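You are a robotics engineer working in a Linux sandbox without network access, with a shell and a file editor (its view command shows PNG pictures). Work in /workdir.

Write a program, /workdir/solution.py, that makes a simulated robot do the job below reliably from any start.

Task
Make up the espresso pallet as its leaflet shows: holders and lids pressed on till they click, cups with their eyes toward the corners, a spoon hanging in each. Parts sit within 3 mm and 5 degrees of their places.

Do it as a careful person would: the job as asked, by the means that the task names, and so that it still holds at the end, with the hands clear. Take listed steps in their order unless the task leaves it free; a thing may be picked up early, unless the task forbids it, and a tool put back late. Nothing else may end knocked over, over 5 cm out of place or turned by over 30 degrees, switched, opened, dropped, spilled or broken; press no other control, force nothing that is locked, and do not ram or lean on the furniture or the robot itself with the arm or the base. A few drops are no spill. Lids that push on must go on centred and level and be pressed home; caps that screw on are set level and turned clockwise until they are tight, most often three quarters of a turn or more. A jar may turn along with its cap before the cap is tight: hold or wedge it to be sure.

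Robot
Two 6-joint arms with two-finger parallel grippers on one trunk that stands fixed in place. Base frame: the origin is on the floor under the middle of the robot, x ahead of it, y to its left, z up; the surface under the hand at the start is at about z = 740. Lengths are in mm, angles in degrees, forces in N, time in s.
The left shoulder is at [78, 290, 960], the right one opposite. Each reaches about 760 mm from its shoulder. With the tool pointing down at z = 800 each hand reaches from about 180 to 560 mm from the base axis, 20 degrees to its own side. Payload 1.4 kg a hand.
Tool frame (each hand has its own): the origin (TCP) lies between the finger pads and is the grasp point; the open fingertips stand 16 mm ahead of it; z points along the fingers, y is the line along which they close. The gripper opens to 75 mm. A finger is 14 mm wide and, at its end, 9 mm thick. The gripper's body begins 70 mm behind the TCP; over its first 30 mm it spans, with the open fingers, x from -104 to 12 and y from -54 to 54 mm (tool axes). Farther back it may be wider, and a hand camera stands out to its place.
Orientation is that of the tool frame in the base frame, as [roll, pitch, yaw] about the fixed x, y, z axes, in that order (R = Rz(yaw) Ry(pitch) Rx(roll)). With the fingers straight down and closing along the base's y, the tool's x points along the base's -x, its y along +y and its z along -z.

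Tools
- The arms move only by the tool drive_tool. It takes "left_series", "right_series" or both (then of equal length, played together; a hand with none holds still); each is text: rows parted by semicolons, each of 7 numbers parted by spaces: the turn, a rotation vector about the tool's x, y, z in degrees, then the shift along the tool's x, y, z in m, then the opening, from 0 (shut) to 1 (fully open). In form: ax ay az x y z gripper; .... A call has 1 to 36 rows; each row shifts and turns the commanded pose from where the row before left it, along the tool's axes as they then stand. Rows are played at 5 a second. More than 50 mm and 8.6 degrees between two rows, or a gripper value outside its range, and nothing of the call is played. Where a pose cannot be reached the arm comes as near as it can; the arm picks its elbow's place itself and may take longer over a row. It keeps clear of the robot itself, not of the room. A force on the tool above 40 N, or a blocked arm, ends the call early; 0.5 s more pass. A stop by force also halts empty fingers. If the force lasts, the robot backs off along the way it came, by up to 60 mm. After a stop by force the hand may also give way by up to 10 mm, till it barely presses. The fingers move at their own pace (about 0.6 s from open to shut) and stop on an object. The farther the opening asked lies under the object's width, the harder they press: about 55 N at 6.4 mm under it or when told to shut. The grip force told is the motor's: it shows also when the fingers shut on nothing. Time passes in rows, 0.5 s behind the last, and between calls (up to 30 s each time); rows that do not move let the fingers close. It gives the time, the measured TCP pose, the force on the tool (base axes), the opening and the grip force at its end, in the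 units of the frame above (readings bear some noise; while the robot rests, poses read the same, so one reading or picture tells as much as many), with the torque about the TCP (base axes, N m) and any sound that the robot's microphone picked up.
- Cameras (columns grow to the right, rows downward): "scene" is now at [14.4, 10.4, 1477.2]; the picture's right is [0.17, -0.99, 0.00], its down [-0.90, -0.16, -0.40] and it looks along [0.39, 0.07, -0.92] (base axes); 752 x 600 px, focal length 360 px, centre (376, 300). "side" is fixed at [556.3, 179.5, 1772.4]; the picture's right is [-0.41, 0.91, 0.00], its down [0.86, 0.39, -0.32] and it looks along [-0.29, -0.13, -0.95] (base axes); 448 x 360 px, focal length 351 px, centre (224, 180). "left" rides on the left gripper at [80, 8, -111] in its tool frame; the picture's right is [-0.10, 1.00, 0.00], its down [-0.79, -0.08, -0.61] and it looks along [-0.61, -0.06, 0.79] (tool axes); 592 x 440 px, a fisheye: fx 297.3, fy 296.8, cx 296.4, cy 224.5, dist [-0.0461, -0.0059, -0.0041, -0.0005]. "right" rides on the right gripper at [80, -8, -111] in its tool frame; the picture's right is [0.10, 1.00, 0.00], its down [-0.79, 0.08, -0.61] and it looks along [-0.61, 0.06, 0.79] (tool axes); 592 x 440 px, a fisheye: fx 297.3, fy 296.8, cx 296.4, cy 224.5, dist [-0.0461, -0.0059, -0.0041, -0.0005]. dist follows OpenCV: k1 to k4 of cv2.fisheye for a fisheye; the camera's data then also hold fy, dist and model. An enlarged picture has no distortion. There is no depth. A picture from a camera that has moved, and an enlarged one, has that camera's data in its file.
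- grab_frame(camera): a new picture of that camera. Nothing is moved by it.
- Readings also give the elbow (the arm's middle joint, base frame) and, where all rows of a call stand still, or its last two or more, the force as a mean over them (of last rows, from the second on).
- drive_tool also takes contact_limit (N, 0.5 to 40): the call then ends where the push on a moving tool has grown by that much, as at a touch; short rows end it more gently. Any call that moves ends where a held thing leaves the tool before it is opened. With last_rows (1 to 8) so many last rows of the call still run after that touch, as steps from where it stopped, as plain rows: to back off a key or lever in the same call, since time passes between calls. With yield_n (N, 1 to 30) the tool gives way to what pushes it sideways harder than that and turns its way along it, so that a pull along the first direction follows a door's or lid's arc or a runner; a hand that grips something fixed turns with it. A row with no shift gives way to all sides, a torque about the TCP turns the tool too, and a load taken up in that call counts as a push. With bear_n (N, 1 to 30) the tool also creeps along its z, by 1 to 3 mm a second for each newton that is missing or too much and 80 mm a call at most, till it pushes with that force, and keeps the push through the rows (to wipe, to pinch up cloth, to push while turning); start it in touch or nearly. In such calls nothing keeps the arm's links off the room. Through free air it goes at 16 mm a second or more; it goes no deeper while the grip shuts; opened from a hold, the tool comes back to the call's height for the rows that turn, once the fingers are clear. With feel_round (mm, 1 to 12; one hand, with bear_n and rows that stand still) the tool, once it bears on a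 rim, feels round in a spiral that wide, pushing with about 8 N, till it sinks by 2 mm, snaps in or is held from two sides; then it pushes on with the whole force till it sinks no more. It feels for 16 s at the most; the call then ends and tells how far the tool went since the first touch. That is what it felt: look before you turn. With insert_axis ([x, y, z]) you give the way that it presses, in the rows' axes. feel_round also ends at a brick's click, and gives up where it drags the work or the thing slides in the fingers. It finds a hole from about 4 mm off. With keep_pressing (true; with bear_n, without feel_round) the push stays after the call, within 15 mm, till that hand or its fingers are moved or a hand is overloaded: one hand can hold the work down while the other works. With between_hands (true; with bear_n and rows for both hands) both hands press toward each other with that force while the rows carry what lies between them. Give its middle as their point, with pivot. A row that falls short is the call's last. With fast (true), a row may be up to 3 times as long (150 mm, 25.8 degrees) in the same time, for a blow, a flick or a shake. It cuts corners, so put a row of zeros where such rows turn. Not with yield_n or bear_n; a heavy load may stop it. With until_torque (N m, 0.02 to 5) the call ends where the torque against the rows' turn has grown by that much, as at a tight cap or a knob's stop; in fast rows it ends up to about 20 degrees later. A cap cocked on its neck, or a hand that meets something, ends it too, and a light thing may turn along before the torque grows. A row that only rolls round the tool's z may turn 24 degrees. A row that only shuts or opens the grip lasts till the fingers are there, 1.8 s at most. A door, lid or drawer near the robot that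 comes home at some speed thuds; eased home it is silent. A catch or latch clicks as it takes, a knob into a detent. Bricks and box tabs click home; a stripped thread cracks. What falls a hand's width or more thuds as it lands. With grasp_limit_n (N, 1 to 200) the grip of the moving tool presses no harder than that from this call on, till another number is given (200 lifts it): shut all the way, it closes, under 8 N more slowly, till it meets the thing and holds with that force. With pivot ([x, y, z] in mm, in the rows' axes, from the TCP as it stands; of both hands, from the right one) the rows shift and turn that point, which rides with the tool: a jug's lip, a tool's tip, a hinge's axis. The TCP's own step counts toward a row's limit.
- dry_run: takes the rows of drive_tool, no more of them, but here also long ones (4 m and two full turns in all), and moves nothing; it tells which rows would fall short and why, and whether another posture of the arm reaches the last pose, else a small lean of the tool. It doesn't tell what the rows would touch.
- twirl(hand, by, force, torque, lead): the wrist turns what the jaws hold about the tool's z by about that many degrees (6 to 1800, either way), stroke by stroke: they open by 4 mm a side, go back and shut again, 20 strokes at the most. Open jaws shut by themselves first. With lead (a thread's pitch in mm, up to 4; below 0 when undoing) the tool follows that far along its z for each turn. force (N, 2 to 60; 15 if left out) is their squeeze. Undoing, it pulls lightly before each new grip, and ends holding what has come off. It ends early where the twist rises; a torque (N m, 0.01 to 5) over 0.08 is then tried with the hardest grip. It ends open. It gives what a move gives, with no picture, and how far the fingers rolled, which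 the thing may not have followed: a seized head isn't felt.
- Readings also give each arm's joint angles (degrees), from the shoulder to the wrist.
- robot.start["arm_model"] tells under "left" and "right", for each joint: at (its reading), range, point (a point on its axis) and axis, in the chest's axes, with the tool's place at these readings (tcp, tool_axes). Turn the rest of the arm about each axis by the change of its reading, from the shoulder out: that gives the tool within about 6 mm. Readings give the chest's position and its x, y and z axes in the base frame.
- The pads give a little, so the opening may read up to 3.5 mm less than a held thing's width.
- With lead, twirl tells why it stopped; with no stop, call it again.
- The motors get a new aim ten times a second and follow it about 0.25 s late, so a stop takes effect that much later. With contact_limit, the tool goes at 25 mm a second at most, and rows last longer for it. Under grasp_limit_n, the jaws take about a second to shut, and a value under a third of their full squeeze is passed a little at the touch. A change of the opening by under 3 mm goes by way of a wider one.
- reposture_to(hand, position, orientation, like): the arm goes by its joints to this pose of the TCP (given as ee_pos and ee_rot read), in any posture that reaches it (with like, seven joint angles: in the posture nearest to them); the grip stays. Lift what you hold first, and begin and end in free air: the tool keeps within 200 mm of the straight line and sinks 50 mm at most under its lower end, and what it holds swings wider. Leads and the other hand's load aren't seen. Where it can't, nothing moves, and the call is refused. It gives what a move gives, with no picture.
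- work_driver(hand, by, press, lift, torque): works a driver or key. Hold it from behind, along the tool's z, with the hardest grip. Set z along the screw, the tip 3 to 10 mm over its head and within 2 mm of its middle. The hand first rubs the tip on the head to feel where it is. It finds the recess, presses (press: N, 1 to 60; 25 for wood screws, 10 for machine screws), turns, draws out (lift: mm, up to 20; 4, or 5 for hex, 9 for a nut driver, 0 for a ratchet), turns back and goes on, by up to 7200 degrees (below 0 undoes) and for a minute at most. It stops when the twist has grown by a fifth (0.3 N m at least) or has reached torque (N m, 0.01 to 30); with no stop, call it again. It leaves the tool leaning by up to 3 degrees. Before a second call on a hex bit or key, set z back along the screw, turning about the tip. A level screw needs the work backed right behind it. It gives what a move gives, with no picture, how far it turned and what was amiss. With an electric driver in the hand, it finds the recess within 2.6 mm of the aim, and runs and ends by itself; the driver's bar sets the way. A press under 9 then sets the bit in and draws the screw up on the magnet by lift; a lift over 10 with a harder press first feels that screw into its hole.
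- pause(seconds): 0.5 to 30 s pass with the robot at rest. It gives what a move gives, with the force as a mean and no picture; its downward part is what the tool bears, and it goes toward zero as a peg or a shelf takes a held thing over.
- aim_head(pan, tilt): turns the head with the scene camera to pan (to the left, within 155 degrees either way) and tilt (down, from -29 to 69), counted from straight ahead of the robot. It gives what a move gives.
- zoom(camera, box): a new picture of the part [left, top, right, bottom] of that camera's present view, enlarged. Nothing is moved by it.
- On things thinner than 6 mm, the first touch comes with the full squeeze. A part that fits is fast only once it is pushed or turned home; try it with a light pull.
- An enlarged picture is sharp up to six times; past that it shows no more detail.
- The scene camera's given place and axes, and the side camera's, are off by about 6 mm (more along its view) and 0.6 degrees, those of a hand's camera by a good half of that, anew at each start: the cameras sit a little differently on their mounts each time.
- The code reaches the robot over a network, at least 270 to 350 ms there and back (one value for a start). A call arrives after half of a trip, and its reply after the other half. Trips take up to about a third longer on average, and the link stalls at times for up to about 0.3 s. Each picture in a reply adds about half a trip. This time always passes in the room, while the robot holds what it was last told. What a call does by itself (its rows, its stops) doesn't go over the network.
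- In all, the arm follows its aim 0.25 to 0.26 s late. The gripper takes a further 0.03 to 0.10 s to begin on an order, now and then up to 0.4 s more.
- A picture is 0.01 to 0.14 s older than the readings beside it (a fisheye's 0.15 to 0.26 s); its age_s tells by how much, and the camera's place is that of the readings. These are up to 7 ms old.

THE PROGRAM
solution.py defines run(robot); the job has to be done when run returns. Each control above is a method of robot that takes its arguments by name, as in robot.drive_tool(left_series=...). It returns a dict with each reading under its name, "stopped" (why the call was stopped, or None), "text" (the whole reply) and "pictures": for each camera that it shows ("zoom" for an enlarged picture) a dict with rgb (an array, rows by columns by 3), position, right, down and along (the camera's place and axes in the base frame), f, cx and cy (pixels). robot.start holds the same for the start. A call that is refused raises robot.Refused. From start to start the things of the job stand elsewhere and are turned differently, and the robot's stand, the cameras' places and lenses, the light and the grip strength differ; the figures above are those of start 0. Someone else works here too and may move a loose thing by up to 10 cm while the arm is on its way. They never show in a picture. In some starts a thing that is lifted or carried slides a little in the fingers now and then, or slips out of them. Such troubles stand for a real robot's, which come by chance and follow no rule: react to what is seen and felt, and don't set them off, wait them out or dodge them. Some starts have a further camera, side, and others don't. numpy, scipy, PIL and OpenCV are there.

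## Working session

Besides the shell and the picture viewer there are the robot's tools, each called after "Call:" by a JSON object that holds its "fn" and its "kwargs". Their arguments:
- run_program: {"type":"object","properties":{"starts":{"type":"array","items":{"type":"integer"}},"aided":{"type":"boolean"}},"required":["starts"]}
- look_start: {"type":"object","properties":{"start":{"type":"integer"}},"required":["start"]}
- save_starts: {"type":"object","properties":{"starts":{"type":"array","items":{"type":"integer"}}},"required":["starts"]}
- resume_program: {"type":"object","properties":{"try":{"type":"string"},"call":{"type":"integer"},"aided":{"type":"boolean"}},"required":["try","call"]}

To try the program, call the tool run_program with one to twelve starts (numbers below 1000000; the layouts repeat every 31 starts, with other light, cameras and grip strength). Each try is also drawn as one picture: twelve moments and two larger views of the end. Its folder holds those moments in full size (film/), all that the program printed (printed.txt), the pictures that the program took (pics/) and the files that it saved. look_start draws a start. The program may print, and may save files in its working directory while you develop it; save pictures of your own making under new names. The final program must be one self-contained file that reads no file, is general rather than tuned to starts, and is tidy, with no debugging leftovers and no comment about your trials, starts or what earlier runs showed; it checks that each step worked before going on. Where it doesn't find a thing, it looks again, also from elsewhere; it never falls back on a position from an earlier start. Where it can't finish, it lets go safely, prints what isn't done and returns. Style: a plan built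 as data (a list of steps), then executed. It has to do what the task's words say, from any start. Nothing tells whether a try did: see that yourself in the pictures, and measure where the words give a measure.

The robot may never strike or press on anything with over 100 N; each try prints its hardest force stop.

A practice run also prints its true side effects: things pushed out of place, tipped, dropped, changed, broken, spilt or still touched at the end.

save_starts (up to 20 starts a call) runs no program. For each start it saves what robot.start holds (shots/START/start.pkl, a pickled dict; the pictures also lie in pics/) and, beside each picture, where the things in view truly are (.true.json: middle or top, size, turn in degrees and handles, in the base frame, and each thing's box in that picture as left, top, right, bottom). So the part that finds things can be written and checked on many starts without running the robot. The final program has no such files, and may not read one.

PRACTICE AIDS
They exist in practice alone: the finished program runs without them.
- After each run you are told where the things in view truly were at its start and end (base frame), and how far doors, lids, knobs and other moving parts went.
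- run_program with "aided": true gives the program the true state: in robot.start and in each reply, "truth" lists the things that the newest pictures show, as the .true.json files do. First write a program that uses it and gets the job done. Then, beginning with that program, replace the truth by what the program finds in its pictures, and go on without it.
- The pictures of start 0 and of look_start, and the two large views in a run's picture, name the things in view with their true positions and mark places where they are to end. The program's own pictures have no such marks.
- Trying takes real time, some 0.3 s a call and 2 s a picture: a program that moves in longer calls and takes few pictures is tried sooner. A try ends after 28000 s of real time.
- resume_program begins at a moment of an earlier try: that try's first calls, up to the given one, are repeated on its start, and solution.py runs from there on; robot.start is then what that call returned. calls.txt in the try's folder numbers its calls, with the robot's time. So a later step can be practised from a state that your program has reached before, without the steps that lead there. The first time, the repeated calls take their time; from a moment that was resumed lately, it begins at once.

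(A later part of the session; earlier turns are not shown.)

```bash
cd /workdir; cat src/i_run.py; cat dev/hooks.py; cat dev/sm.sh
```

```text
# ---------------------------------------------------------------- the job

SEATS = {HOLDER: turn(2, 45), CUP: shift(z=HOLDER_FLOOR),       # in a corner's frame
         LID: shift(z=LID_SEAT), SPOON: EYE @ shift(z=HANG)}    # in the cup's
LIMITS = {HOLDER: (3, 3, 5, 5), CUP: (2.2, 2.5, 2.5, 3.5),      # aside, too high, turned, tilted
          LID: (3, 3, 5, 5), SPOON: (3, 3, 4.5, 3.8)}
TRIES, MENDS = 9, 3


@dataclass
class Step:
    """See to it that this corner of the plate has its part of this kind, sitting as it should."""
    kind: Kind
    corner: int = 0
    slack: float = 1.0              # the limits are taken so many times

    def __str__(self):
        return 'the plate' if self.kind is PLATE else f'the {self.kind.name} at corner {self.corner + 1}'


def make_plan(bench, planner):
    """The leaflet's steps, corner by corner, and then rounds that set the cups and spoons straight.

    The eye that is easiest to reach gets its spoon last, so that the others may pass through it.
    """
    places = [bench.plate.pose @ corner @ SEATS[CUP] for corner in CORNERS]
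    near_first = sorted(range(4), key=lambda corner: places[corner][0, 3])
    built = bench.board + bulk_of(part for part in bench.parts if part.kind not in SEATS)
    built += [piece for place in places for piece in moved(CUP.bulk + moved(LID.bulk, SEATS[LID]), place)]
    hard_first = sorted(range(4), key=lambda corner: -planner.hardship(
        bench.all_of(SPOON), places[corner] @ SEATS[SPOON], built))
    return [Step(HOLDER, near_first[-1]), Step(PLATE),
            *(Step(HOLDER, corner) for corner in near_first[::-1]),
            *(Step(CUP, corner) for corner in near_first),
            *(Step(LID, corner) for corner in near_first),
            *(Step(SPOON, corner, slack=4) for corner in hard_first),
            *(Step(kind, corner, slack) for slack in (1, 1.15, 1.3)
              for corner in hard_first for kind in (CUP, SPOON))]


class Job:
    """Carries out the steps, and copes with what goes wrong in them."""

    def __init__(self, robot):
        self.bench = Bench(robot)
        self.hands = Hands(robot, self.bench)
        self.arms, self.eyes, self.planner = self.hands.arms, self.hands.eyes, self.hands.planner
        self.faults = {str(Step(kind, corner)): 'is not in place' for kind in SEATS for corner in range(4)}

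    def prepare(self):
        """Finds the things, and learns how far the arms' readings are off."""
        bench = self.bench
        for arm in self.arms:
            self.hands.park(arm)
        bench.search(bench.head)
        if bench.plate.lost:
            self.find_lost()
        for arm in self.arms:
            self.hands.calibrate(arm)
        bench.board = moved(BOARD, shift(*np.mean([arm.errors[6:9] for arm in self.arms], 0)))
        bench.learn_table()
        self.find_lost()

    def find_lost(self):
        """Looks for what is lost: with the head, and then with each hand from several places."""
        bench = self.bench
        for (x, y), arm in itertools.product(((0, 0), (330, 40), (330, 260), (470, 40), (450, 300), (260, 170)),
                                             self.arms):
            if any(part.lost for part in bench.things if part.kind is not LEAFLET):
                view = self.planner.overlook(arm, (x, y * arm.side, 960), 0) if x else None
                if view is not None:
                    self.hands.travel(arm, view)
                    bench.search(arm, arm.hiders(), 0.55)
                bench.search(bench.head, self.hands.limbs(), 0.5 if x > 400 else 0.62)
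        if bench.plate.lost:
            raise Trouble('the plate is not to be seen')

    def recover(self):
        """Frees the hands, and finds what has fallen or been moved."""
        for arm in sorted(self.arms, key=lambda a: a.load is None):
            self.hands.empty(arm)
        self.bench.level()
        self.bench.call_roll(self.bench.head, self.hands.limbs())
        self.find_lost()

    def part_at(self, kind, corner):
        plate = self.bench.plate
        return next((part for part in self.bench.all_of(kind)
                     if part.root is plate and apart(part.pose, plate.pose @ CORNERS[corner]) < 50), None)

    def place_for(self, step):
        """What the step's part is to sit on, and where on that."""
        if step.kind in (HOLDER, CUP):
            return self.bench.plate, CORNERS[step.corner] @ SEATS[step.kind]
        cup = self.part_at(CUP, step.corner)
        if cup is None:
            raise Trouble('its cup is not in place')
        return cup, SEATS[step.kind]

    def survey(self, part):
        """Looks how a part sits on its base, from other sides if need be."""
        seen = False
        for arm, view in itertools.islice(self.planner.lookouts(self.arms, part), 3):
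            self.hands.travel(arm, view)
            seen |= self.eyes.sight(arm, part, 14, afresh=True)
            if seen and (part.marks_seen or part.kind is not CUP):
                break
        if not seen and not part.fast:
            part.rest(levelled(part.pose, TABLE), None)
            part.lost = True
            raise Trouble(f'the {part.kind.name} is not in its place')
        self.hands.surveyed.add(part)

    def inspect(self, step):
        """What is wrong with the step's part, or None."""
        kind = step.kind
        if kind is PLATE:
            clear = self.bench.plate.handled or self.planner.plate_shift() is None
            return None if clear else 'is too near the robot'
        part, seat = self.part_at(kind, step.corner), self.place_for(step)[1]
        if part is None:
            return 'is not in place'
        if part not in self.hands.surveyed:
            self.survey(part)
        if kind in (HOLDER, LID) and not part.fast:
            return 'has not clicked'
        miss = inv(seat) @ part.offset
        x, y, z = apply(miss, [0, 0, kind.middle]) - [0, 0, kind.middle]
        misses = math.hypot(x, y), abs(z), abs(wrap(yaw_of(miss), kind.period)), tilt_of(miss)
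        fault = next((f'is {word} by {value:.1f} {measure}' for word, measure, value, limit in zip(
            ('aside', 'too high or low', 'turned', 'tilted'), ('mm', 'mm', 'degrees', 'degrees'),
            misses, LIMITS[kind]) if value > limit * step.slack), None)
        if part.fast:
            part.offset = seat @ turn(2, yaw_of(miss))
        elif kind is CUP and not fault:
            part.offset = seat @ levelled(miss, 0)
        part.wanted = True
        return fault

    def choose(self, find, *args):
        """The best move that `find` gives and the robot's own body is not in the way of, or None."""
        for _ in range(12):
            move = find(*args)
            blocked = [(move.arm, tool, np.inf) for tool in (move.tools() if move else ())
                       if move.arm.body_room(tool) < 25 and not move.arm.reaches(tool)]
            if not blocked:
                return move
            self.planner.shunned += blocked
        return None

    def shove(self, part, motion):
        """Shifts or turns a part where it stands, by one of the parts that are fast on it."""
        handles = [other for other in self.bench.parts if other.base is part and other.fast]
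        move = self.choose(self.planner.best_shove, handles, motion)
        if move is None:
            raise Trouble(f'no hand can shift the {part.kind.name}')
        self.planner.shunned.append((move.arm, move.tools()[0], 1))
        self.hands.shove(move, motion)

    def bring(self, parts, base, seat, wary):
        """Makes the next move that brings one of the parts to its seat. If `wary`, first calls the roll."""
        bench, move = self.bench, parts and self.choose(self.planner.next_move, parts, base, seat)
        if not move:
            return False
        arm, part, kind, tools = move.arm, move.part, move.part.kind, move.tools()
        try:
            if part not in self.hands.surveyed:
                for _, view in itertools.islice(self.planner.lookouts([arm], part, heading_of(tools[0])), 1):
                    arm.opening = opening_for(kind)
                    self.hands.travel(arm, view)
                    if wary and not (bench.call_roll(arm, arm.hiders())
                                     and bench.call_roll(bench.head, self.hands.limbs())):
                        raise Trouble('something has been moved')
                    before = part.pose
                    self.eyes.sight(arm, part, 14, afresh=part.base is None)
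                    if abs(yaw_of(inv(before) @ part.pose)) > 8:
                        return True
            part.wanted = False
            self.hands.pick(move)
            self.hands.set_down(move)
        except Trouble:
            self.planner.shunned.append((arm, tools[arm.load is not None], 2.5))
            raise
        if move.base not in (None, base):
            self.survey(part)
        return True

    def mend(self, step, wary):
        """Makes the next move toward the step's end."""
        bench, kind = self.bench, step.kind
        if kind is PLATE:
            return self.shove(bench.plate, self.planner.plate_shift())
        there, (base, seat) = self.part_at(kind, step.corner), self.place_for(step)
        if there and kind is CUP and self.part_at(LID, step.corner):
            return self.shove(there, levelled(base.pose @ seat, 0) @ inv(levelled(there.pose, 0)))
        free = [there] if there else [part for part in bench.all_of(kind) if not part.wanted]
        if not (self.bring(free, base, seat, wary)
                or (kind is SPOON and not there and self.bring(bench.all_of(kind), base, seat, wary))):
            raise Trouble(f'no {kind.name} can be brought there')
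        return None

    def carry_out(self, step):
        """Checks and mends till the step is done. Returns whether the next steps can follow."""
        troubles, troubled, mends = [], False, 0
        for attempt in range(TRIES):
            try:
                if troubled:
                    self.recover()
                troubled = False
                self.bench.level()
                self.faults[str(step)] = 'could not be checked'
                fault = self.faults[str(step)] = self.inspect(step)
                there = self.part_at(step.kind, step.corner)
                if not fault or mends == MENDS or (there and there.fast) or attempt == TRIES - 1:
                    break
                mends += there is not None
                self.bench.level()
                self.mend(step, wary=attempt < 3)
            except Trouble as trouble:
                print(f'Trouble with {step}: {trouble}.')
                troubles.append(str(trouble))
                troubled = True
                if troubles[-3:] == troubles[-1:] * 3:
                    break
        if troubled:
            self.recover()
        return step.kind in (PLATE, SPOON) or self.part_at(step.kind, step.corner) is not None

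    def finish(self):
        """Lets go of whatever is held, takes the hands away, and tells how things stand."""
        for arm in sorted(self.arms, key=lambda a: a.load is None):
            try:
                self.hands.empty(arm)
            except Trouble as trouble:
                print(f'The {arm.name} arm could not be taken away: {trouble}.')
        faults = [f'{what} {fault}' for what, fault in self.faults.items() if fault and what != str(Step(PLATE))]
        print('Not done: ' + '; '.join(faults) + '.' if faults else 'The pallet is made up.')


def run(robot):
    job = Job(robot)
    try:
        job.prepare()
        for step in make_plan(job.bench, job.planner):
            if not job.carry_out(step):
                raise Trouble(f'{step} could not be placed')
    except Trouble as trouble:
        print(f'Stopped: {trouble}.')
    job.finish()
# ---- development hooks
import pickle,time,os,traceback,builtins
np.set_printoptions(precision=1,suppress=True,linewidth=250)
TMAX=3000; LOGF=open('log.txt','w'); CALL=[0]; LAST={}; TRUTH=[[]]
def log(*a): builtins.print(f"[{CALL[0]}]",*[re.sub(r'\[ +','[',re.sub(r' +',' ',str(x))) for x in a],file=LOGF,flush=True)
def print(*a): log('!!',*a); builtins.print(f'[{CALL[0]}]',*[str(x)[:170] for x in a])
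class Spy:
    def __init__(s,r): s.r=r; s.start=r.start; s.Refused=r.Refused
    def __getattr__(s,n):
        f=getattr(s.r,n)
        def g(**k):
            if LAST.get('t',0)>TMAX or time.process_time()>1100: raise RuntimeError('dev limit')
            r=f(**k); CALL[0]+=1
            if 't' in r: LAST.update(r)
            if 'truth' in r and r.get('pictures'): TRUTH[0]=r['truth']
            odd=[l[:130] for l in r['text'].split('\n') if not re.match(r'(t|left_\w+( \w+)?|right_\w+( \w+)?|chest \w+|head pan, tilt):|\w+ joints allow|stopped in',l)]
            opts={a:b for a,b in k.items() if 'series' not in a}
            h='left' if 'left_series' in k else 'right'
            if n=='drive_tool' and (odd or opts or r['stopped'] or abs(r[h+'_ft_force'][2])>6):
                log('  drive',opts or '','F',r[h+'_ft_force'],'z',r[h+'_ee_pos'][2],'w',r[h+'_grip_width'],re.sub(r'\(\w+ hand\): ','',(r['stopped'] or '')[11:160]).split('changed by as much')[0],odd or '')
            elif 'heard' in r['text']: log('  heard',n,re.findall('heard.*',r['text']))
            if n=='dry_run': log('  dry',r['text'][:90])
            return r
        return g
FITS=[]
_fit=Picture.fit
def _f(s,model,guess,*a,**k):
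    f=_fit(s,model,guess,*a,**k); FITS.append(f); return f
Picture.fit=_f
def rel(a,b):
    t=to_twist(b@inv(a)); t[:3]=b[:3,3]-a[:3,3]; return t
def wrap_method(cls,name,fmt,nf=3):
    f=getattr(cls,name)
    def g(s,*a,**k):
        n=len(FITS); pre=fmt(s,a,k,None,True); r='EXC'
        try: r=f(s,*a,**k)
        finally:
            t=fmt(s,a,k,r,pre)
            if t: log(name,t,' '.join(f'{x.score:.2f}/{x.matched}' for x in FITS[n:][-nf:]) if nf else '')
        return r
    setattr(cls,name,g)
SEEN=[]
def _snap(s,arm,name,pre,post):
    SEEN.append((CALL[0],arm.name,name,arm.pose,arm.width,arm.mount(arm.errors),pre,post.copy(),[(p.kind.name,p.pose.copy()) for p in s.bench.parts],TRUTH[0]))
def _sight(s,a,k,r,pre):
    if pre is True: return a[1].pose.copy()
    _snap(s,a[0],a[1].kind.name,pre,a[1].pose)
    return f'{a[1].kind.name} {r} {a[1].pose[:3,3]} y{yaw_of(a[1].pose):.1f} t{tilt_of(a[1].pose):.1f} d{rel(pre,a[1].pose)[[0,1,2,5]]}'
wrap_method(Eyes,'refit',_sight)
def _load(s,a,k,r,pre):
    L=a[0].load
    if pre is True: return L.pose.copy(),L.offset.copy()
    _snap(s,a[0],'load '+L.kind.name,pre[0],L.pose)
    d=rel(pre[1],L.offset)
    return f'{L.kind.name} {r or ""} w{a[0].width} t{tilt_of(L.pose):.1f} d{d}'+(' SLID' if norm(d[:3])>2.5 or norm(d[3:])>3.5 else '')
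wrap_method(Eyes,'sight_load',_load,4)
wrap_method(Hands,'calibrate',lambda s,a,k,r,pre: 0 if pre is True else f'{len(a[0].views)} e {a[0].errors} m {a[0].mount_shift}',0)
wrap_method(Arm,'settle',lambda s,a,k,r,pre: CALL[0] if pre is True else norm(rel(a[0],s.pose)[:3])>(a[1] if len(a)>1 else 1) and f'n{CALL[0]-pre} miss {rel(a[0],s.pose)}',0)
def _foot(m): return shift(z=-SPOON_TIP) if m.part.kind is SPOON else SAME
wrap_method(Hands,'lower',lambda s,a,k,r,pre: 0 if pre is True else f'{to_twist(inv(a[0].goal@_foot(a[0]))@a[0].part.pose@_foot(a[0]))}',0)
wrap_method(Hands,'seat',lambda s,a,k,r,pre: CALL[0] if pre is True else f'{a[0].part.kind.name} {r} n{CALL[0]-pre}',0)
wrap_method(Eyes,'stays',lambda s,a,k,r,pre: 0 if pre is True else f'{a[1].kind.name} {r}',1)
wrap_method(Hands,'line_up',lambda s,a,k,r,pre: CALL[0] if pre is True else f'n{CALL[0]-pre} {a[1]} {to_twist(inv(a[0].goal@_foot(a[0]))@a[0].part.pose@_foot(a[0]))}',0)
def hp(g): return f"h{wrap(heading_of(g)):.0f} p{math.degrees(-math.asin(g[2,0])):.0f}"
wrap_method(Job,'choose',lambda s,a,k,r,pre: 0 if pre is True else (f'==== {a[0].__name__[5:]} {r.arm.name} {r.part.kind.name} {r.part.pose[:2,3]} {hp(r.grasp)} -> {r.goal[:3,3]} H{wrap(heading_of(r.tools()[1])-yaw_of(r.base.pose if r.base else SAME)):.0f} base {r.base and r.base.kind.name} drop {r.drop} cost {r.cost:.1f} t{LAST.get("t")} cpu{time.process_time():.0f}' if r and r!='EXC' else '==== None'),0)
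wrap_method(Hands,'shove',lambda s,a,k,r,pre: 0 if pre is True else f'{to_twist(a[1])[5]:.1f} fast {a[0].part.fast}',0)
_bed=Hands.bed
def _b(m):
    _bed(m); log('bed',to_twist(inv(m.goal)@m.part.pose),'w',m.arm.width,'F',m.arm.push)
Hands.bed=staticmethod(_b)
wrap_method(Bench,'call_roll',lambda s,a,k,r,pre: 0 if pre is True else r is not True and f'{type(a[0]).__name__} lost {[(p.kind.name,p.pose[:2,3].round()) for p in s.things if p.lost]}')
wrap_method(Bench,'search_for',lambda s,a,k,r,pre: list(a[0]) if pre is True else f'{type(a[1]).__name__} {pre[0].kind.name} {[(p.pose[:2,3].round(),round(yaw_of(p.pose))) if not p.lost else None for p in pre]}'.replace('array',''),0)
def tru(p): return [(t['centre'],t['yaw'],t['tilt']) for t in TRUTH[0] if t['name'].endswith(p.kind.name) and norm(np.array(t['centre'][:2])-p.pose[:2,3])<40]
def _insp(s,a,k,r,pre):
    if pre is True: return 0
    p=a[0]; v=apply(inv(p.pose if p.kind is CUP or not p.base else p.base.pose@EYE),min(s.arms,key=lambda x:apart(x.pose,p.pose)).lens.pose[:3,3])
    return f'>>>> {p.kind.name} {r or ""} {to_twist(inv(p.seat)@p.offset)} az{bearing(v):.0f} {"" if p.marks_seen or p.kind is not CUP else "NOMARKS"} fast {p.fast} truth {tru(p)} {[t["yaw"] for t in TRUTH[0] if "plate" in t["name"]]}'
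wrap_method(Job,'survey',_insp,1)
wrap_method(Job,'inspect',lambda s,a,k,r,pre: 0 if pre is True else r and r!='is not in place' and f'>>>> FAULT {a[0]} {r}',0)
def dump(): pickle.dump(SEEN,open('seen.pkl','wb'))
KINDS={k.name:k for k in (HOLDER,CUP,LID,SPOON,RACK,PLATE,LEAFLET)}
class _P(pickle.Pickler):
    def persistent_id(s,o):
        if isinstance(o,Kind): return ('kind',o.name)
        if isinstance(o,Spy): return ('robot',0)
        if isinstance(o,type) and globals().get(o.__name__) is o: return ('class',o.__name__)
def save(J):
    with open(f'ck{CALL[0]}.pkl','wb') as f:
        for x in [a.lens for a in J.arms]+[J.bench.head.lens]: x.image=x.image[:2,:2]; x.grains={}; x.blanked=False
        _P(f).dump(J)
def load(path,robot):
    class U(pickle.Unpickler):
        def persistent_load(s,p): return KINDS[p[1]] if p[0]=='kind' else robot if p[0]=='robot' else globals()[p[1]]
    CALL[0]=int(re.findall(r'ck(\d+)',path)[0])
    return U(open(path,'rb')).load()
_carry=Job.carry_out; _plan=make_plan; _run=run; _Job=Job; _finish=Job.finish
def _c(s,step):
    save(s); log('#### checkpoint',s.index,step); r=_carry(s,step); s.index+=1; return r
Job.carry_out=_c
def make_plan(bench,planner):
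    J=JOB[0]
    if not hasattr(J,'plan'): J.plan=_plan(bench,planner); J.index=0
    return J.plan[J.index:]
JOB=[]
def _fin(s):
    _finish(s); s.bench.head.look(s.bench.plate.middle+[0,0,50],130); log('END t',LAST.get('t'),'cpu',time.process_time())
Job.finish=_fin
def _init(s,robot,_i=Job.__init__):
    JOB.append(s)
    if CK: s.__dict__.update(load(CK,robot).__dict__); s.prepare=None; del s.prepare; Job.prepare=lambda s:None
    else: _i(s,robot)
Job.__init__=_init
def run(robot):
    try: _run(Spy(robot))
    except Exception: print(traceback.format_exc()[-160:]); log(traceback.format_exc()[-900:])
    dump()
CK=os.path.exists('/workdir/dev/CK') and open('/workdir/dev/CK').read().strip()
#!/bin/bash
# summary of runs
for d in "$@"; do echo "## $d"; grep -E '====|>>>>|!!|SLID|END|seat .*False|stays .*False' /workdir/runs/$d/log.txt | sed -E 's/choose ====/==/; s/(inspect|survey) >>>>/>>/; s/ base [a-z]+//; s/ cpu[0-9]+//; s/ fast (True|False)//; s/Trouble with the//' | grep -vE '>> (holder|lid) None|== .*(holder|cup|lid) .*cost [2-5]\.' | cut -c1-175; done
```

```bash
cd /workdir; bash dev/sm.sh 019_start11 | head -40; awk -F'[][]' '$2>=462 && $2<=530' runs/019_start11/log.txt | cut -c1-220
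```

```text
## 019_start11
[76] >> holder [0. -0. -0. 0.3 -0.1 0.1] az-175 truth [([466.0, 54.0, 780.0], 3.0, 0)] [-87.0] 0.93/184
[101] >> holder [0.1 0.1 0.1 0.1 -0.2 3. ] az155 truth [([462.0, 140.0, 780.0], -174.0, 0)] [-87.0] 0.95/185
[142] >> holder [0.1 -0.1 -0.3 0.1 0.1 0.3] az-140 truth [([380.0, 50.0, 780.0], 3.0, 0)] [-87.0] 0.93/157
[178] >> holder [0.1 0.3 -0.5 -0.3 0. -0.1] az-149 truth [([375.0, 136.0, 780.0], 3.0, 0)] [-87.0] 0.92/154
[208] >> cup [-0.6 0.6 -0.1 0.4 0.5 -0.1] az-8 truth [([369.0, 140.0, 811.0], 138.0, 0)] [-87.0] 0.93/257
[237] >> cup [1.5 -0.3 1.4 0.3 -0.6 0.1] az-34 truth [([373.0, 42.0, 811.0], -132.0, 0)] [-87.0] 0.90/249
[264] >> cup [-0.9 1. 0.7 0.5 0.7 0.2] az85 truth [([465.0, 146.0, 811.0], 48.0, 0)] [-87.0] 0.86/239
[304] >> cup [-0.5 1.1 1.2 0.1 -0.2 -12.2] az-60 truth [([471.0, 48.0, 811.0], -54.0, 0)] [-87.0] 0.90/243
[304] >> FAULT the cup at corner 2 is turned by 12.2 degrees 
[348] >> cup [-1.2 -0.1 0.7 0.3 -0. 0.4] az-73 truth [([471.0, 50.0, 811.0], -41.0, 0)] [-87.0] 0.89/245
[384] >> lid [-0.2 0.1 0.2 -0.3 0.5 0.1] az76 truth [([375.0, 134.0, 847.0], 138.0, 0)] [-87.0] 0.86/142
[384] == move left lid [636.5 379.5] h0 p38 -> [377. 54. 839.5] H0 drop 0 cost 7.0 t780.3 
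[421] >> lid [-0. -0. 0.1 0.4 0. 1.5] az-108 truth [([378.0, 49.0, 847.0], -131.0, 0)] [-87.0] 0.98/163
[459] >> lid [-0.1 0.2 0.6 -0.2 0.4 -0.8] az104 truth [([460.0, 141.0, 847.0], 48.0, 0)] [-87.0] 0.99/165
[492] >> lid [-0.2 0.1 -0. -0. 0.6 -1.2] az127 truth [] [-87.0] 0.82/141
[492] >> FAULT the lid at corner 2 has not clicked 
[509] !!  lid at corner 2: the cup is not as it was.
[520] !!  lid at corner 2: the left arm was stopped: stopped in row 8 (left hand): the force on the tool passed its limit at 44 N (the readings are from after the stop); the c
[532] !!  lid at corner 2: the left arm was stopped: stopped in row 11 (left hand): the force on the tool passed its limit at 53 N (the readings are from after the stop); the 
[543] sight_load lid w58.2 t7.5 d[-11.2 1.6 -7.2 0.2 -7.4 -0. ] SLID 0.32/28 0.27/16 0.27/16 0.39/52
[546] !!  lid at corner 2: the left arm was stopped: stopped in row 32 (left hand): the force on the tool passed its limit at 49 N (the readings are from after the stop); the 
[559] !!  lid at corner 2: the left arm was stopped: stopped in row 12 (left hand): the force on the tool passed its limit at 44 N (the readings are from after the stop); the 
[570] !!  lid at corner 2: the left arm was stopped: stopped in row 8 (left hand): the force on the tool passed its limit at 40 N (the readings are from after the stop); the c
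[581] !!  lid at corner 2: the left arm was stopped: stopped in row 36 (left hand): the force on the tool passed its limit at 56 N (the readings are from after the stop); the 
[592] !!  lid at corner 2: the left arm was stopped: stopped in row 30 (left hand): the force on the tool passed its limit at 40 N (the readings are from after the stop); the 
[602] !! Stopped: the left arm was stopped: stopped in row 30 (left hand): the force on the tool passed its limit at 40 N (the readings are from after the stop); the commanded
[613] !! The left arm could not be taken away: the left arm was stopped: stopped in row 36 (left hand): the force on the tool passed its limit at 48 N (the readings are from a
[614] !! Not done: the lid at corner 2 has not clicked; the spoon at corner 1 is not in place; the spoon at corner 2 is not in place; the spoon at corner 3 is not in place; th
[615] END t 1335.4 cpu 228.418705154
[463] refit lid True [618.7 42.9 743.1] y-57.6 t1.0 d[2.3 -2.6 3.1 -0.2] 1.00/91 1.00/54 1.00/144
[465] refit lid True [617.9 40. 743.1] y-57.1 t1.3 d[-0.9 -2.9 0. 0.6] 1.00/86 0.98/48 0.99/132
[467] refit lid True [617.6 40. 743.4] y-56.6 t1.4 d[-0.3 -0. 0.3 0.4] 0.99/80 0.88/36 0.94/115
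[469]  drive {'grasp_limit_n': 200} F [6.6, -2.0, 1.5] z 766.5 w 56.9  
[471] sight_load lid w56.9 t1.6 d[-0.6 -0.2 0.8 0. -0.3 -0. ] 1.00/69 0.71/27 0.90/96
[473] refit plate True [419.8 95.5 769.5] y2.7 t0.3 d[0.5 -3. 2.5 -0.1] 0.72/310 0.73/311 0.77/439
[474] refit cup True [463.9 55.9 774.5] y-41.9 t0.4 d[0. 0.5 -0.2 0. ] 0.81/93 0.00/0 0.81/93
[475] sight_load lid w56.9 t0.5 d[0. 0. 0. 0. -0.1 -0. ] 0.99/68 0.66/25 0.87/93
[477] refit plate True [419.7 95.1 769.3] y2.7 t0.4 d[-0.1 -0.4 -0.2 -0.1] 0.78/305 0.82/421
[478] refit cup True [463.9 55.3 774.2] y-41.9 t0.5 d[0.2 -0.1 -0.1 -0. ] 0.79/79 0.00/0 0.79/78
[479] sight_load lid w56.9 t0.7 d[-0. -0. 0. 0. -0. -0.] 0.97/67 0.66/25 0.86/92
[480] line_up n8 (0, 0) [0. -0.4 16.5 0.1 -0.1 0.3] 
[481]  drive {'contact_limit': 7.0} F [1.7, 0.1, 0.8] z 865.6 w 56.9 row 8 the force on the tool  
[484]  drive  F [-3.7, 2.4, 6.3] z 864.1 w 56.9  
[485]  drive  F [-2.4, 1.6, 8.9] z 862.7 w 56.9  ['heard: snap, pop']
[486] lower [4.7 -0.8 -0.9 0.4 -1.3 0.3] 
[486] seat lid True n6 
[490] refit plate True [416.6 98. 768.2] y2.3 t0.2 d[-3. 2.9 1.2 -0.4] 0.74/435 0.73/429 0.61/613
[491] refit cup True [463.2 55.4 772.8] y-42.0 t0.3 d[2.6 -2.5 -0. 0.3] 1.00/93 0.90/98 0.84/231
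[492] refit lid True [463.1 55.9 840.3] y-43.2 t0.4 d[-0.1 0.2 -0. -1.2] 1.00/93 0.56/44 0.82/141
[492] survey >>>> lid [-0.2 0.1 -0. -0. 0.6 -1.2] az127 fast False truth [] [-87.0] 0.82/141
[492] inspect >>>> FAULT the lid at corner 2 has not clicked 
[492] choose ==== move left lid [462.9 55.8] h15 p16 -> [462.9 55.6 839.2] H15 base cup drop 0 cost 3.6 t973.4 cpu196 
[494] refit plate True [420.5 98.3 769.3] y2.8 t0.4 d[3.9 0.4 2.3 0.5] 0.81/382 0.82/385 0.83/600
[495] refit cup True [467.4 55.6 774.5] y-41.5 t0.8 d[-0.1 -0.6 0.1 0. ] 0.83/114 0.00/0 0.89/176
[496] refit lid True [466.6 56.5 842.1] y-41.8 t0.4 d[-0.1 -0. 0.1 0.9] 1.00/107 1.00/62 1.00/169
[499] refit plate True [420.5 98.2 768.7] y2.9 t0.3 d[-0.1 -0.2 -0.7 0.1] 0.85/383 0.86/593
[500] refit cup True [467.3 55.4 773.8] y-41.4 t0.9 d[-0. -0.2 -0. 0. ] 0.83/107 0.00/0 0.87/164
[501] refit lid True [466.6 56.3 841.5] y-41.9 t0.5 d[0. -0. 0. -0.2] 1.00/96 1.00/59 1.00/155
[503]  drive {'grasp_limit_n': 200} F [-1.7, 1.2, 0.1] z 863.2 w 58.4  
[505] stays cup True 0.63/37
[506] sight_load lid w58.4 t0.7 d[-0.2 -0.1 -0.2 0.1 -0.1 0.4] 1.00/80 1.00/56 1.00/136
[508] refit plate True [420.5 98. 769. ] y2.9 t0.5 d[0.1 -0.2 0.3 -0. ] 0.65/271 0.65/274 0.71/425
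[509] refit cup False [467.4 55.2 774.3] y-41.4 t1.0 d[0. 0. 0. 0.] 0.21/18
[509] line_up n2 (0, 0) [2. -0.3 30.1 -0.2 0.1 0.2] 
[509] !! Trouble with the lid at corner 2: the cup is not as it was.
[512] refit plate True [420.4 97.6 769. ] y2.8 t0.5 d[-0.1 -0.4 -0. -0.1] 0.66/275 0.67/277 0.71/417
[513] refit cup False [467.3 54.8 774.3] y-41.5 t1.0 d[0. 0. 0. 0.] 0.20/19
[513] line_up n2 (0, 0) [3. -0.4 30.8 -0.3 -0.1 0.6] 
[515]  drive  F [1.8, -3.8, 4.4] z 829.3 w 58.4 row 25 the force on the tool passed its limit at 44 N (the readings are from after the stop); the commanded pose is now the measured one ['stops so far: 1, the hardest at 4
[517]  drive  F [-0.1, 0.4, 9.7] z 827.4 w 58.4 row 15 the force on the tool passed its limit at 40 N (the readings are from after the stop); the commanded pose is now the measured one ['stops so far: 2, the hardest at 4
[519]  drive  F [3.3, -1.0, -1.1] z 900.8 w 58.4  ['heard: pop, pop, thud, thud', 'stops so far: 2, the hardest at 44 N']
[520]  drive  F [-3.0, -0.1, 5.4] z 818.7 w 58.3 row 8 the force on the tool passed its limit at 44 N (the readings are from after the stop); the commanded pose is now the measured one ['stops so far: 3, the hardest at 4
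[520] !! Trouble with the lid at corner 2: the left arm was stopped: stopped in row 8 (left hand): the force on the tool passed its limit at 44 N (the readings are from after the stop); the commanded pose is now the meas
[522]  drive  F [1.9, -1.8, 0.1] z 890.7 w 58.3  ['stops so far: 3, the hardest at 44 N']
[523] refit plate False [420.4 97.6 769. ] y2.8 t0.5 d[0. 0. 0. 0.] 0.33/138 0.34/142
[523] line_up n1 (0, 0) [0.3 -1.3 27.5 0.2 0.1 -0.4] 
[525]  drive  F [-1.0, 0.1, 30.1] z 809.2 w 58.3  ['stops so far: 3, the hardest at 44 N']
[526]  drive  F [1.6, -3.5, 13.8] z 816.0 w 58.2 row 3 the force on the tool passed its limit at 44 N (the readings are from after the stop); the commanded pose is now the measured one ['stops so far: 4, the hardest at 4
[526] settle n1 miss [-0.1 1.8 23.1 0.2 -0.7 -1.1] 
[528]  drive  F [-2.3, 2.2, 32.8] z 805.7 w 58.2  ['stops so far: 4, the hardest at 44 N']
[529]  drive  F [-0.4, 1.5, 15.2] z 814.5 w 58.3 row 2 the force on the tool passed its limit at 40 N (the readings are from after the stop); the commanded pose is now the measured one ['stops so far: 5, the hardest at 4
[529] settle n1 miss [2.1 -0.8 21.8 -0.3 -1.1 -1. ] 
```

```bash
cd /workdir; ls runs/019_start11 | grep -v '^ck' ; sed -n 478,492p runs/019_start11/calls.txt | cut -c1-400; grep -hE '^\[[0-9]+\] (lower|line_up)' runs/019_start11/log.txt | head -30; grep -h 'pop' runs/0*/log.txt | cut -c1-200 | head -30
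```

```text
calls.txt
film
film.png
log.txt
pics
printed.txt
seen.pkl
solution.py
478 951.4 s zoom
479 952.0 s zoom
480 953.6 s drive_tool
481 956.4 s drive_tool
482 957.4 s drive_tool
483 958.5 s drive_tool
484 959.6 s drive_tool
485 960.6 s drive_tool
486 962.2 s drive_tool
487 963.7 s drive_tool
488 965.5 s drive_tool
489 973.4 s drive_tool
490 973.7 s zoom
491 975.8 s zoom
492 976.6 s zoom
[70] line_up n9 (0, 0) [1. 0.3 9.1 -0.3 -0.3 0.2] 
[71] lower [1.6 -0.6 -0.2 -0.4 -0.1 0.1] 
[95] line_up n6 (0, 0) [-0.6 -0.2 8.3 0. 0.3 0.2] 
[96] lower [-0.3 -0.7 -0. 0.1 0.1 0.2] 
[131] line_up n13 (0, 0) [0. 1.4 8.4 0.2 0.1 -0. ] 
[137] lower [0.2 0.6 -0.5 -0.3 0. 0.1] 
[167] line_up n10 (0, 0) [1.8 0. 9.4 -0.1 -0. -0.2] 
[173] lower [-0.7 -0. 0.1 0.2 -0.1 -0. ] 
[201] line_up n7 (0, 0) [0.1 -0.2 24.4 0. -0.1 -0. ] 
[203] lower [-0.9 1. 1.7 0.1 -0.2 -0. ] 
[227] line_up n6 (0, 0) [1.8 -0.5 24.2 -0.2 0. -0. ] 
[232] lower [2.4 -0.1 1.8 -0.1 0.3 -0. ] 
[258] line_up n6 (0, 0) [0.2 0.1 25.5 0.3 0.1 0. ] 
[259] lower [-0.5 0.2 -0. 0.3 0.1 0. ] 
[287] line_up n7 (0, 0) [0.4 0.4 25.1 0.1 -0. 0.1] 
[299] lower [-0.4 0.6 0.9 0.1 -0. 0.1] 
[330] line_up n7 (0, 0) [-1.2 0.4 23.7 0. 0.2 0.2] 
[342] lower [-0.7 -0.6 0.6 0.1 0. 0.2] 
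[373] line_up n9 (0, 0) [0.2 0.2 15.1 -0.3 0.2 0.2] 
[378] lower [0.1 -0.8 0.2 -0.3 0.3 0.3] 
[408] line_up n9 (0, 0) [0.5 0.5 15. -0. -0. -0.1] 
[415] lower [1.2 0.3 0.5 0.2 -1.1 0.5] 
[447] line_up n13 (0, 0) [-0. -0.4 14.3 -0.2 -0. -0.1] 
[453] lower [1.1 0.2 0.3 -0.5 -0.5 -0.2] 
[480] line_up n8 (0, 0) [0. -0.4 16.5 0.1 -0.1 0.3] 
[486] lower [4.7 -0.8 -0.9 0.4 -1.3 0.3] 
[509] line_up n2 (0, 0) [2. -0.3 30.1 -0.2 0.1 0.2] 
[513] line_up n2 (0, 0) [3. -0.4 30.8 -0.3 -0.1 0.6] 
[523] line_up n1 (0, 0) [0.3 -1.3 27.5 0.2 0.1 -0.4] 
[536] line_up n2 (0, 0) [-2.5 -1.4 30.9 -0.2 -0.5 -0.5] 
[108 273s c65]   drive {} F [-1.0, 0.1, -0.5] pos [258.2, 143.3, 783.3] w 66.9 None ["left joints allow a turn about the tool's z of: [60.0, -130.0]", 'heard: pop']
[1779]  drive  F [-4.3, -4.7, 20.3] z 927.8 w 16.8  ['heard: pop']
[485]  drive  F [-2.4, 1.6, 8.9] z 862.7 w 56.9  ['heard: snap, pop']
[519]  drive  F [3.3, -1.0, -1.1] z 900.8 w 58.4  ['heard: pop, pop, thud, thud', 'stops so far: 2, the hardest at 44 N']
[394]  drive  F [1.0, 2.4, 8.9] z 855.6 w 58.3  ['heard: pop']
[555]  drive  F [-2.0, -2.0, 7.3] z 855.8 w 57.9  ['heard: pop']
```

```bash
cd /workdir; bash dev/sm.sh 019_start36 | cut -c1-150 | head -50
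```

```text
## 019_start36
[82] >> holder [0.4 -0.1 -0.4 0.2 -0. 0.5] az-102 truth [([503.0, -4.0, 780.0], -45.0, 0)] [-135.0] 0.93/151
[119] >> holder [0.1 0. 0.2 -0. -0.2 0.3] az-36 truth [([442.0, -65.0, 780.0], 45.0, 0)] [-135.0] 0.98/200
[153] >> holder [0.1 0. -0.3 0.1 -0.3 -0.2] az-158 truth [([442.0, 57.0, 780.0], 45.0, 0)] [-135.0] 0.96/165
[183] >> holder [-0.1 0.1 -0.2 -0.1 0.1 -0.2] az-114 truth [([381.0, -5.0, 780.0], -45.0, 0)] [-135.0] 0.97/167
[217] >> cup [0.1 -1. 0.9 -0.6 0.2 0.5] az-17 truth [([373.0, -3.0, 811.0], -179.0, 0)] [-135.0] 0.92/257
[249] >> cup [0.7 -0.2 1.3 -0.4 -0.2 0.1] az27 truth [([442.0, 66.0, 811.0], 90.0, 0)] [-135.0] 0.90/249
[282] >> cup [-0.1 0.6 0.4 0.5 0.3 -0. ] az-10 truth [([443.0, -73.0, 811.0], -89.0, 0)] [-135.0] 0.95/263
[282] == move left cup [623. 167.1] h15 p38 -> [498.2 -10.2 772. ] H60 drop 0 cost 7.9 t581.5 
[296] sight_load cup w50.3 t0.1 d[-2.4 -0. 1.8 -0.2 -0.1 0.1] SLID 0.63/105 0.32/55 0.00/0 0.81/133
[315] >> cup [0. 0.6 0.7 -0.2 -0.3 -0.1] az101 truth [([511.0, -3.0, 811.0], 0.0, 0)] [-135.0] 0.92/241
[362] >> lid [-0.2 0.5 1.3 -0.5 0.6 -0.3] az98 truth [] [-135.0] 0.84/140
[404] >> lid [0.2 -0.5 -0.6 -0.7 -0. -1.9] az119 truth [([443.0, 58.0, 847.0], 90.0, 0)] [-135.0] 1.00/175
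[404] == move right lid [665.9 -25.2] h45 p49 -> [440.8 -70.4 839.5] H45 drop 0 cost 8.2 t794.4 
[430] !!  lid at corner 2: the cup is not as it was.
[461] == move left lid [705.1 71.7] h-150 p49 -> [375. -200. 740.] H-60 base None drop 0 cost 6.6 t894.0 
[524] >> lid [-0.1 0.1 1.2 0.7 -0.2 0. ] az152 truth [([444.0, -66.0, 847.0], -90.0, 0)] [-135.0] 0.80/137
[524] == move right lid [672.6 -19.7] h30 p49 -> [500.1 -13.1 839.5] H30 drop 0 cost 6.7 t1013.9 
[573] seat lid False n25 
[575] !!  lid at corner 1: the plate is not where it was.
[578] sight_load lid w57.4 t20.9 d[-5.1 1. -2.4 -0.1 -19.9 0.3] SLID 0.34/24 0.02/1 0.19/13 0.45/55
[636] !!  lid at corner 1: something has been moved.
[658] !!  lid at corner 1: the cup is not as it was.
[684] !!  lid at corner 1: the cup is not as it was.
[708] sight_load lid w58.2 t0.5 d[-2.5 0.3 0.1 0.1 -0.1 -0. ] SLID 1.00/73 0.92/60 0.96/133
[711] !!  lid at corner 1: the cup is not as it was.
[724] !! Stopped: the lid at corner 1 could not be placed.
[726] !! Not done: the lid at corner 1 is not in place; the spoon at corner 1 is not in place; the spoon at corner 2 is not in place; the spoon at cor
[727] END t 1422.7 cpu 290.667718551
```

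```bash
cd /workdir; awk -F'[][]' '($2>=420 && $2<=440) || ($2>=535 && $2<=580)' runs/019_start36/log.txt | cut -c1-200; ls runs/019_start36/pics | wc -l; ls runs/019_start36/pics | sed -n 1,5p; cat dev/show.py dev/ov.py
```

```text
[421] refit plate True [439. -12. 769.3] y-44.2 t1.0 d[-0.4 -2.2 2.3 0.1] 0.70/257 0.69/255 0.66/324
[422] refit cup True [440.6 -71.8 773.8] y-88.3 t0.8 d[0. 0.8 -0.8 0.9] 0.76/79 0.67/26 0.84/119
[423] sight_load lid w57.9 t0.1 d[0.1 0. 0.1 0. 0. -0. ] 0.42/27 0.46/29 0.49/27 0.72/85
[425] refit plate True [440.2 -13.8 769.2] y-44.4 t1.0 d[1.1 -1.8 -0.1 -0.2] 0.70/220 0.68/297
[426] refit cup True [441.3 -73.4 773.9] y-88.6 t0.8 d[-0.3 0.2 0. -0.1] 0.97/35 0.82/27 0.90/62
[427] sight_load lid w57.9 t0.6 d[-0. 0. 0. 0. -0. -0.] 0.40/25 0.57/37 0.49/27 0.69/82
[429] refit plate True [440.4 -13.6 769.7] y-44.3 t1.0 d[0.3 0.2 0.5 0. ] 0.63/168 0.63/242
[430] refit cup False [441.6 -73.2 774.4] y-88.6 t0.8 d[0. 0. 0. -0.] 0.00/0
[430] line_up n10 (0, 0) [0.8 1.5 12. 0.1 -0.2 -0.4] 
[430] !! Trouble with the lid at corner 2: the cup is not as it was.
[434] sight_load lid w57.9 t1.2 d[0. -0. 0. 0. 0.1 -0. ] 0.55/38 0.52/35 0.49/27 0.62/73
[437]  drive {'contact_limit': 7.0} F [3.5, 2.0, -1.8] z 771.7 w 57.9 row 2 the force on the tool  
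[535] settle n2 miss [-0.5 0.4 -2.5 -0. -0. -0.1] 
[536]  drive {'grasp_limit_n': 200} F [5.6, 2.5, 0.0] z 757.0 w 57.9  
[538] sight_load lid w57.9 t1.5 d[-2.3 0.2 0.3 0.1 -0.4 -0.2] 0.94/62 0.52/38 0.43/23 0.77/88
[540] refit plate True [440.4 -10.1 769.9] y-44.1 t0.5 d[1.1 4.2 2.9 0.2] 0.64/205 0.65/210 0.63/294
[541] refit cup True [501.1 -7.9 773.6] y0.8 t0.4 d[-0.1 0.7 -0.8 -0. ] 0.94/74 0.00/0 0.91/73
[542] sight_load lid w57.9 t0.2 d[-0. 0. -0.1 -0. -0.1 0. ] 0.97/64 0.52/28 0.76/87
[543] settle n1 miss [0.4 0.1 2.5 -0.1 -0.4 -0.2] 
[545] refit plate True [441. -11.3 769.3] y-44.2 t0.4 d[0.6 -1.2 -0.6 -0.1] 0.76/226 0.68/301
[546] refit cup True [501.6 -9.3 773.1] y0.8 t0.4 d[-0.1 -0.1 0.1 -0. ] 0.88/46 0.00/0 0.88/46
[547] sight_load lid w57.9 t0.7 d[-0. 0. 0. -0. -0.1 0. ] 0.97/64 0.47/25 0.76/87
[548] line_up n9 (0, 0) [0.4 1. 15.1 0. 0. 0.1] 
[549]  drive {'contact_limit': 7.0} F [-0.3, -0.4, -1.3] z 857.7 w 57.9 row 7 the force on the tool  
[554]  drive  F [-3.0, -3.2, 6.3] z 856.1 w 57.9  
[555]  drive  F [-2.0, -2.0, 7.3] z 855.8 w 57.9  ['heard: pop']
[556]  drive  F [-3.0, -0.6, 9.4] z 855.7 w 57.7  
[557]  drive  F [-2.3, -1.0, 9.0] z 855.6 w 57.7  
[558]  drive  F [-6.0, -4.0, 10.2] z 855.3 w 57.7  
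[559]  drive  F [-2.1, -1.2, 9.3] z 855.0 w 57.7  
[560]  drive  F [-3.7, -3.5, 9.0] z 854.7 w 57.6  
[561]  drive  F [-1.8, -1.3, 9.1] z 854.5 w 57.4  
[562]  drive  F [-5.0, -3.3, 12.0] z 854.2 w 57.4  
[563]  drive  F [-1.5, -0.4, 11.4] z 853.6 w 57.4  
[564]  drive  F [-1.3, -0.4, 11.0] z 853.2 w 57.4  
[565]  drive  F [-4.8, -3.9, 11.8] z 852.6 w 57.3  
[566]  drive  F [-4.9, -3.0, 11.1] z 852.4 w 57.4  
[567]  drive  F [-2.0, -2.1, 12.2] z 851.9 w 57.3  
[568]  drive  F [-3.8, -2.9, 11.8] z 850.7 w 57.4  
[569]  drive  F [-1.3, -1.1, 12.7] z 850.2 w 57.4  
[570]  drive  F [-2.0, -0.8, 13.2] z 849.0 w 57.4  
[571]  drive  F [-0.4, -0.8, 12.2] z 848.3 w 57.4  
[572]  drive  F [-1.3, 0.4, 13.6] z 847.6 w 57.4  
[573] lower [31.9 21.6 2.1 6.4 -9.9 -0.2] 
[573] seat lid False n25 
[575] refit plate False [441. -11.3 769.3] y-44.2 t0.4 d[0. 0. 0. -0.] 0.00/0 0.00/0
[575] line_up n1 (0, 0) [30.6 19.9 15.1 6.4 -9.8 -0.2] 
[575] !! Trouble with the lid at corner 1: the plate is not where it was.
[578] sight_load lid w57.4 t20.9 d[-5.1 1. -2.4 -0.1 -19.9 0.3] SLID 0.34/24 0.02/1 0.19/13 0.45/55
[579]  drive  F [-2.9, -1.1, -0.7] z 784.1 w 57.4  ['right hand out of reach, approached as far as the arm can: row 2 (row 2: the arm is stretched; short by 2.0 mm and 3.0 degrees)']
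[579] settle n1 miss [-1.6 -1.5 11.4 8.9 -12.9 -0.3] 
620
000_left.json
000_left.png
000_right.json
000_right.png
000_scene.json
exec(open('/workdir/dev/ov.py').read())
mont([overlay(sys.argv[1],int(c)) for c in sys.argv[2:]],'/tmp/m.png',3,0.85,sys.argv[2:])
exec(open('/workdir/dev/lib.py').read())
K={k.name:k for k in (HOLDER,CUP,LID,SPOON,RACK,PLATE,LEAFLET)}
@functools.cache
def run_pics(run):
    calls=[l.split() for l in open(f'/workdir/runs/{run}/calls.txt') if l.split() and l.split()[0].isdigit()]
    pc=[int(c[0]) for c in calls if c[3] in('zoom','grab_frame')]
    fs=sorted(glob.glob(f'/workdir/runs/{run}/pics/*.png'),key=lambda f:int(f.split('/')[-1].split('_')[0]))
    fs=[f for f in fs if not f.split('/')[-1].startswith('000')]
    return dict(zip(pc[::-1],fs[::-1]))
@functools.cache
def seen(run): return {s[0]:s for s in pickle.load(open(f'/workdir/runs/{run}/seen.pkl','rb'))}
def pic_of(run,call):
    s=seen(run)[call]; P=loadpic(run_pics(run)[call]); P.pose=s[3]@s[5]; return P,s
def overlay(run,call,up=1):
    P,s=pic_of(run,call); k=K[s[2].split()[-1]]; H=moved(hand_model(s[4]),s[3])
    m=k.whole
    if k is PLATE: m=[q for nm,p in s[8] if abs(apply(inv(s[7]),p[:3,3])[:2]).max()<90 for q in moved(K[nm].whole,inv(s[7])@p)]
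    return draw(P,m,s[7],H,up)
def bundle(make,p0,views,fixed=(),doubt=(20,20,20,3,3,3),widths=(1.5,1.,.7,.5,.4),sig=1.5):
    names=[k for k in p0 if k not in fixed]; p=dict(p0); poses=[v[1] for v in views]
    mk=lambda p:[make(p,*v[2:]) for v in views] if len(views[0])>2 else [make(p)]*len(views)
    dbs=doubt if np.ndim(doubt)==2 else [doubt]*len(views)
    for w in widths:
        ms=mk(p); E=[]
        for i,v in enumerate(views):
            P=v[0]; m=ms[i]; H_=getattr(P,'hid',()); poses[i]=P.fit(m,poses[i],dbs[i],H_,reach=w*2).pose
            o=P.outline(m,poses[i],H_); px,n=P.normals(poses[i],*o[:3]); s=P.scale_at(poses[i][:3,3]); g,c=P.edges(px,n,o[3],max(2,w*s)); k=c>.2
            E.append((px[k]+n[k]*g[k,None],n[k],c[k],px[k],s,o[0][k]))
        from scipy.spatial import cKDTree
        def resid(m,i,pose):
            P=views[i][0]; eye=apply(inv(pose),P.pose[:3,3]); A=[];N=[]
            for solid,at in m:
                if solid.cue:
                    st=solid.step; solid.step=.15; a,t=solid.outline(apply(inv(at),eye)); solid.step=st
                    a=apply(at,a); A.append(a); N.append(t@at[:3,:3].T)
            A=np.vstack(A);N=np.vstack(N); k=cKDTree(A).query(E[i][5])[1]
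            px=P.project(apply(pose,A[k])); n=unit(P.project(apply(pose,A[k]+.2*N[k]))-px)[:,::-1]*[1,-1]; n*=np.sign(np.sum(n*E[i][1],1))[:,None]
            return np.sum((px-E[i][0])*n,1)*np.sqrt(E[i][2])/E[i][4]
        r0=[resid(ms[i],i,poses[i]) for i in range(len(views))]; off=np.r_[0,np.cumsum([len(r) for r in r0])]; r=np.concatenate(r0)
        J=np.zeros((len(r),len(names)+6*len(views)))
        for j,k in enumerate(names):
            mm=mk({**p,k:p[k]+.05}); J[:,j]=((np.concatenate([resid(mm[i],i,poses[i]) for i in range(len(views))])-r)/.05).clip(-3,3)
        for i in range(len(views)):
            for j in range(6): J[off[i]:off[i+1],len(names)+6*i+j]=(resid(ms[i],i,poses[i]@from_twist(np.eye(6)[j]*.02))-r0[i])/.02
        x=np.zeros(J.shape[1]); pr=np.r_[[1/sig**2]*len(names),1/np.square(dbs).ravel()]; d0=np.r_[[p[k]-p0[k] for k in names],np.zeros(6*len(views))]
        for it in range(8):
            W=1/(1+((r+J@x)/(w/2.5))**2)**2/.15**2; H=J.T*W@J+np.diag(pr); x=np.linalg.solve(H,-J.T*W@r-pr*d0)
        for j,k in enumerate(names): p[k]+=x[j]
        for i in range(len(views)): poses[i]=poses[i]@from_twist(x[len(names)+6*i:][:6])
    sd=np.sqrt(np.diag(inv(H)))
    print(' '.join(f'{k}={p[k]:.2f}({sd[j]:.2f})' for j,k in enumerate(names)),'med res',np.median(abs(r+J@x)).round(3))
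    return p,poses
def view(run,call,but=()):
    P,s=pic_of(run,call); P.hid=moved(hand_model(s[4]+2*(s[4]<60)),s[3]); return P,s[7]
def view_in(run,call):
    P,s=pic_of(run,call); P.hid=moved(hand_model(s[4]+2*(s[4]<60)),s[3])+[q for nm,p in s[8] if nm!='leaflet' and not(nm==s[2].split()[-1] and norm(p[:3,3]-s[7][:3,3])<12) for q in moved(K[nm].bulk,p)]+BOARD; return P,s[7]
```

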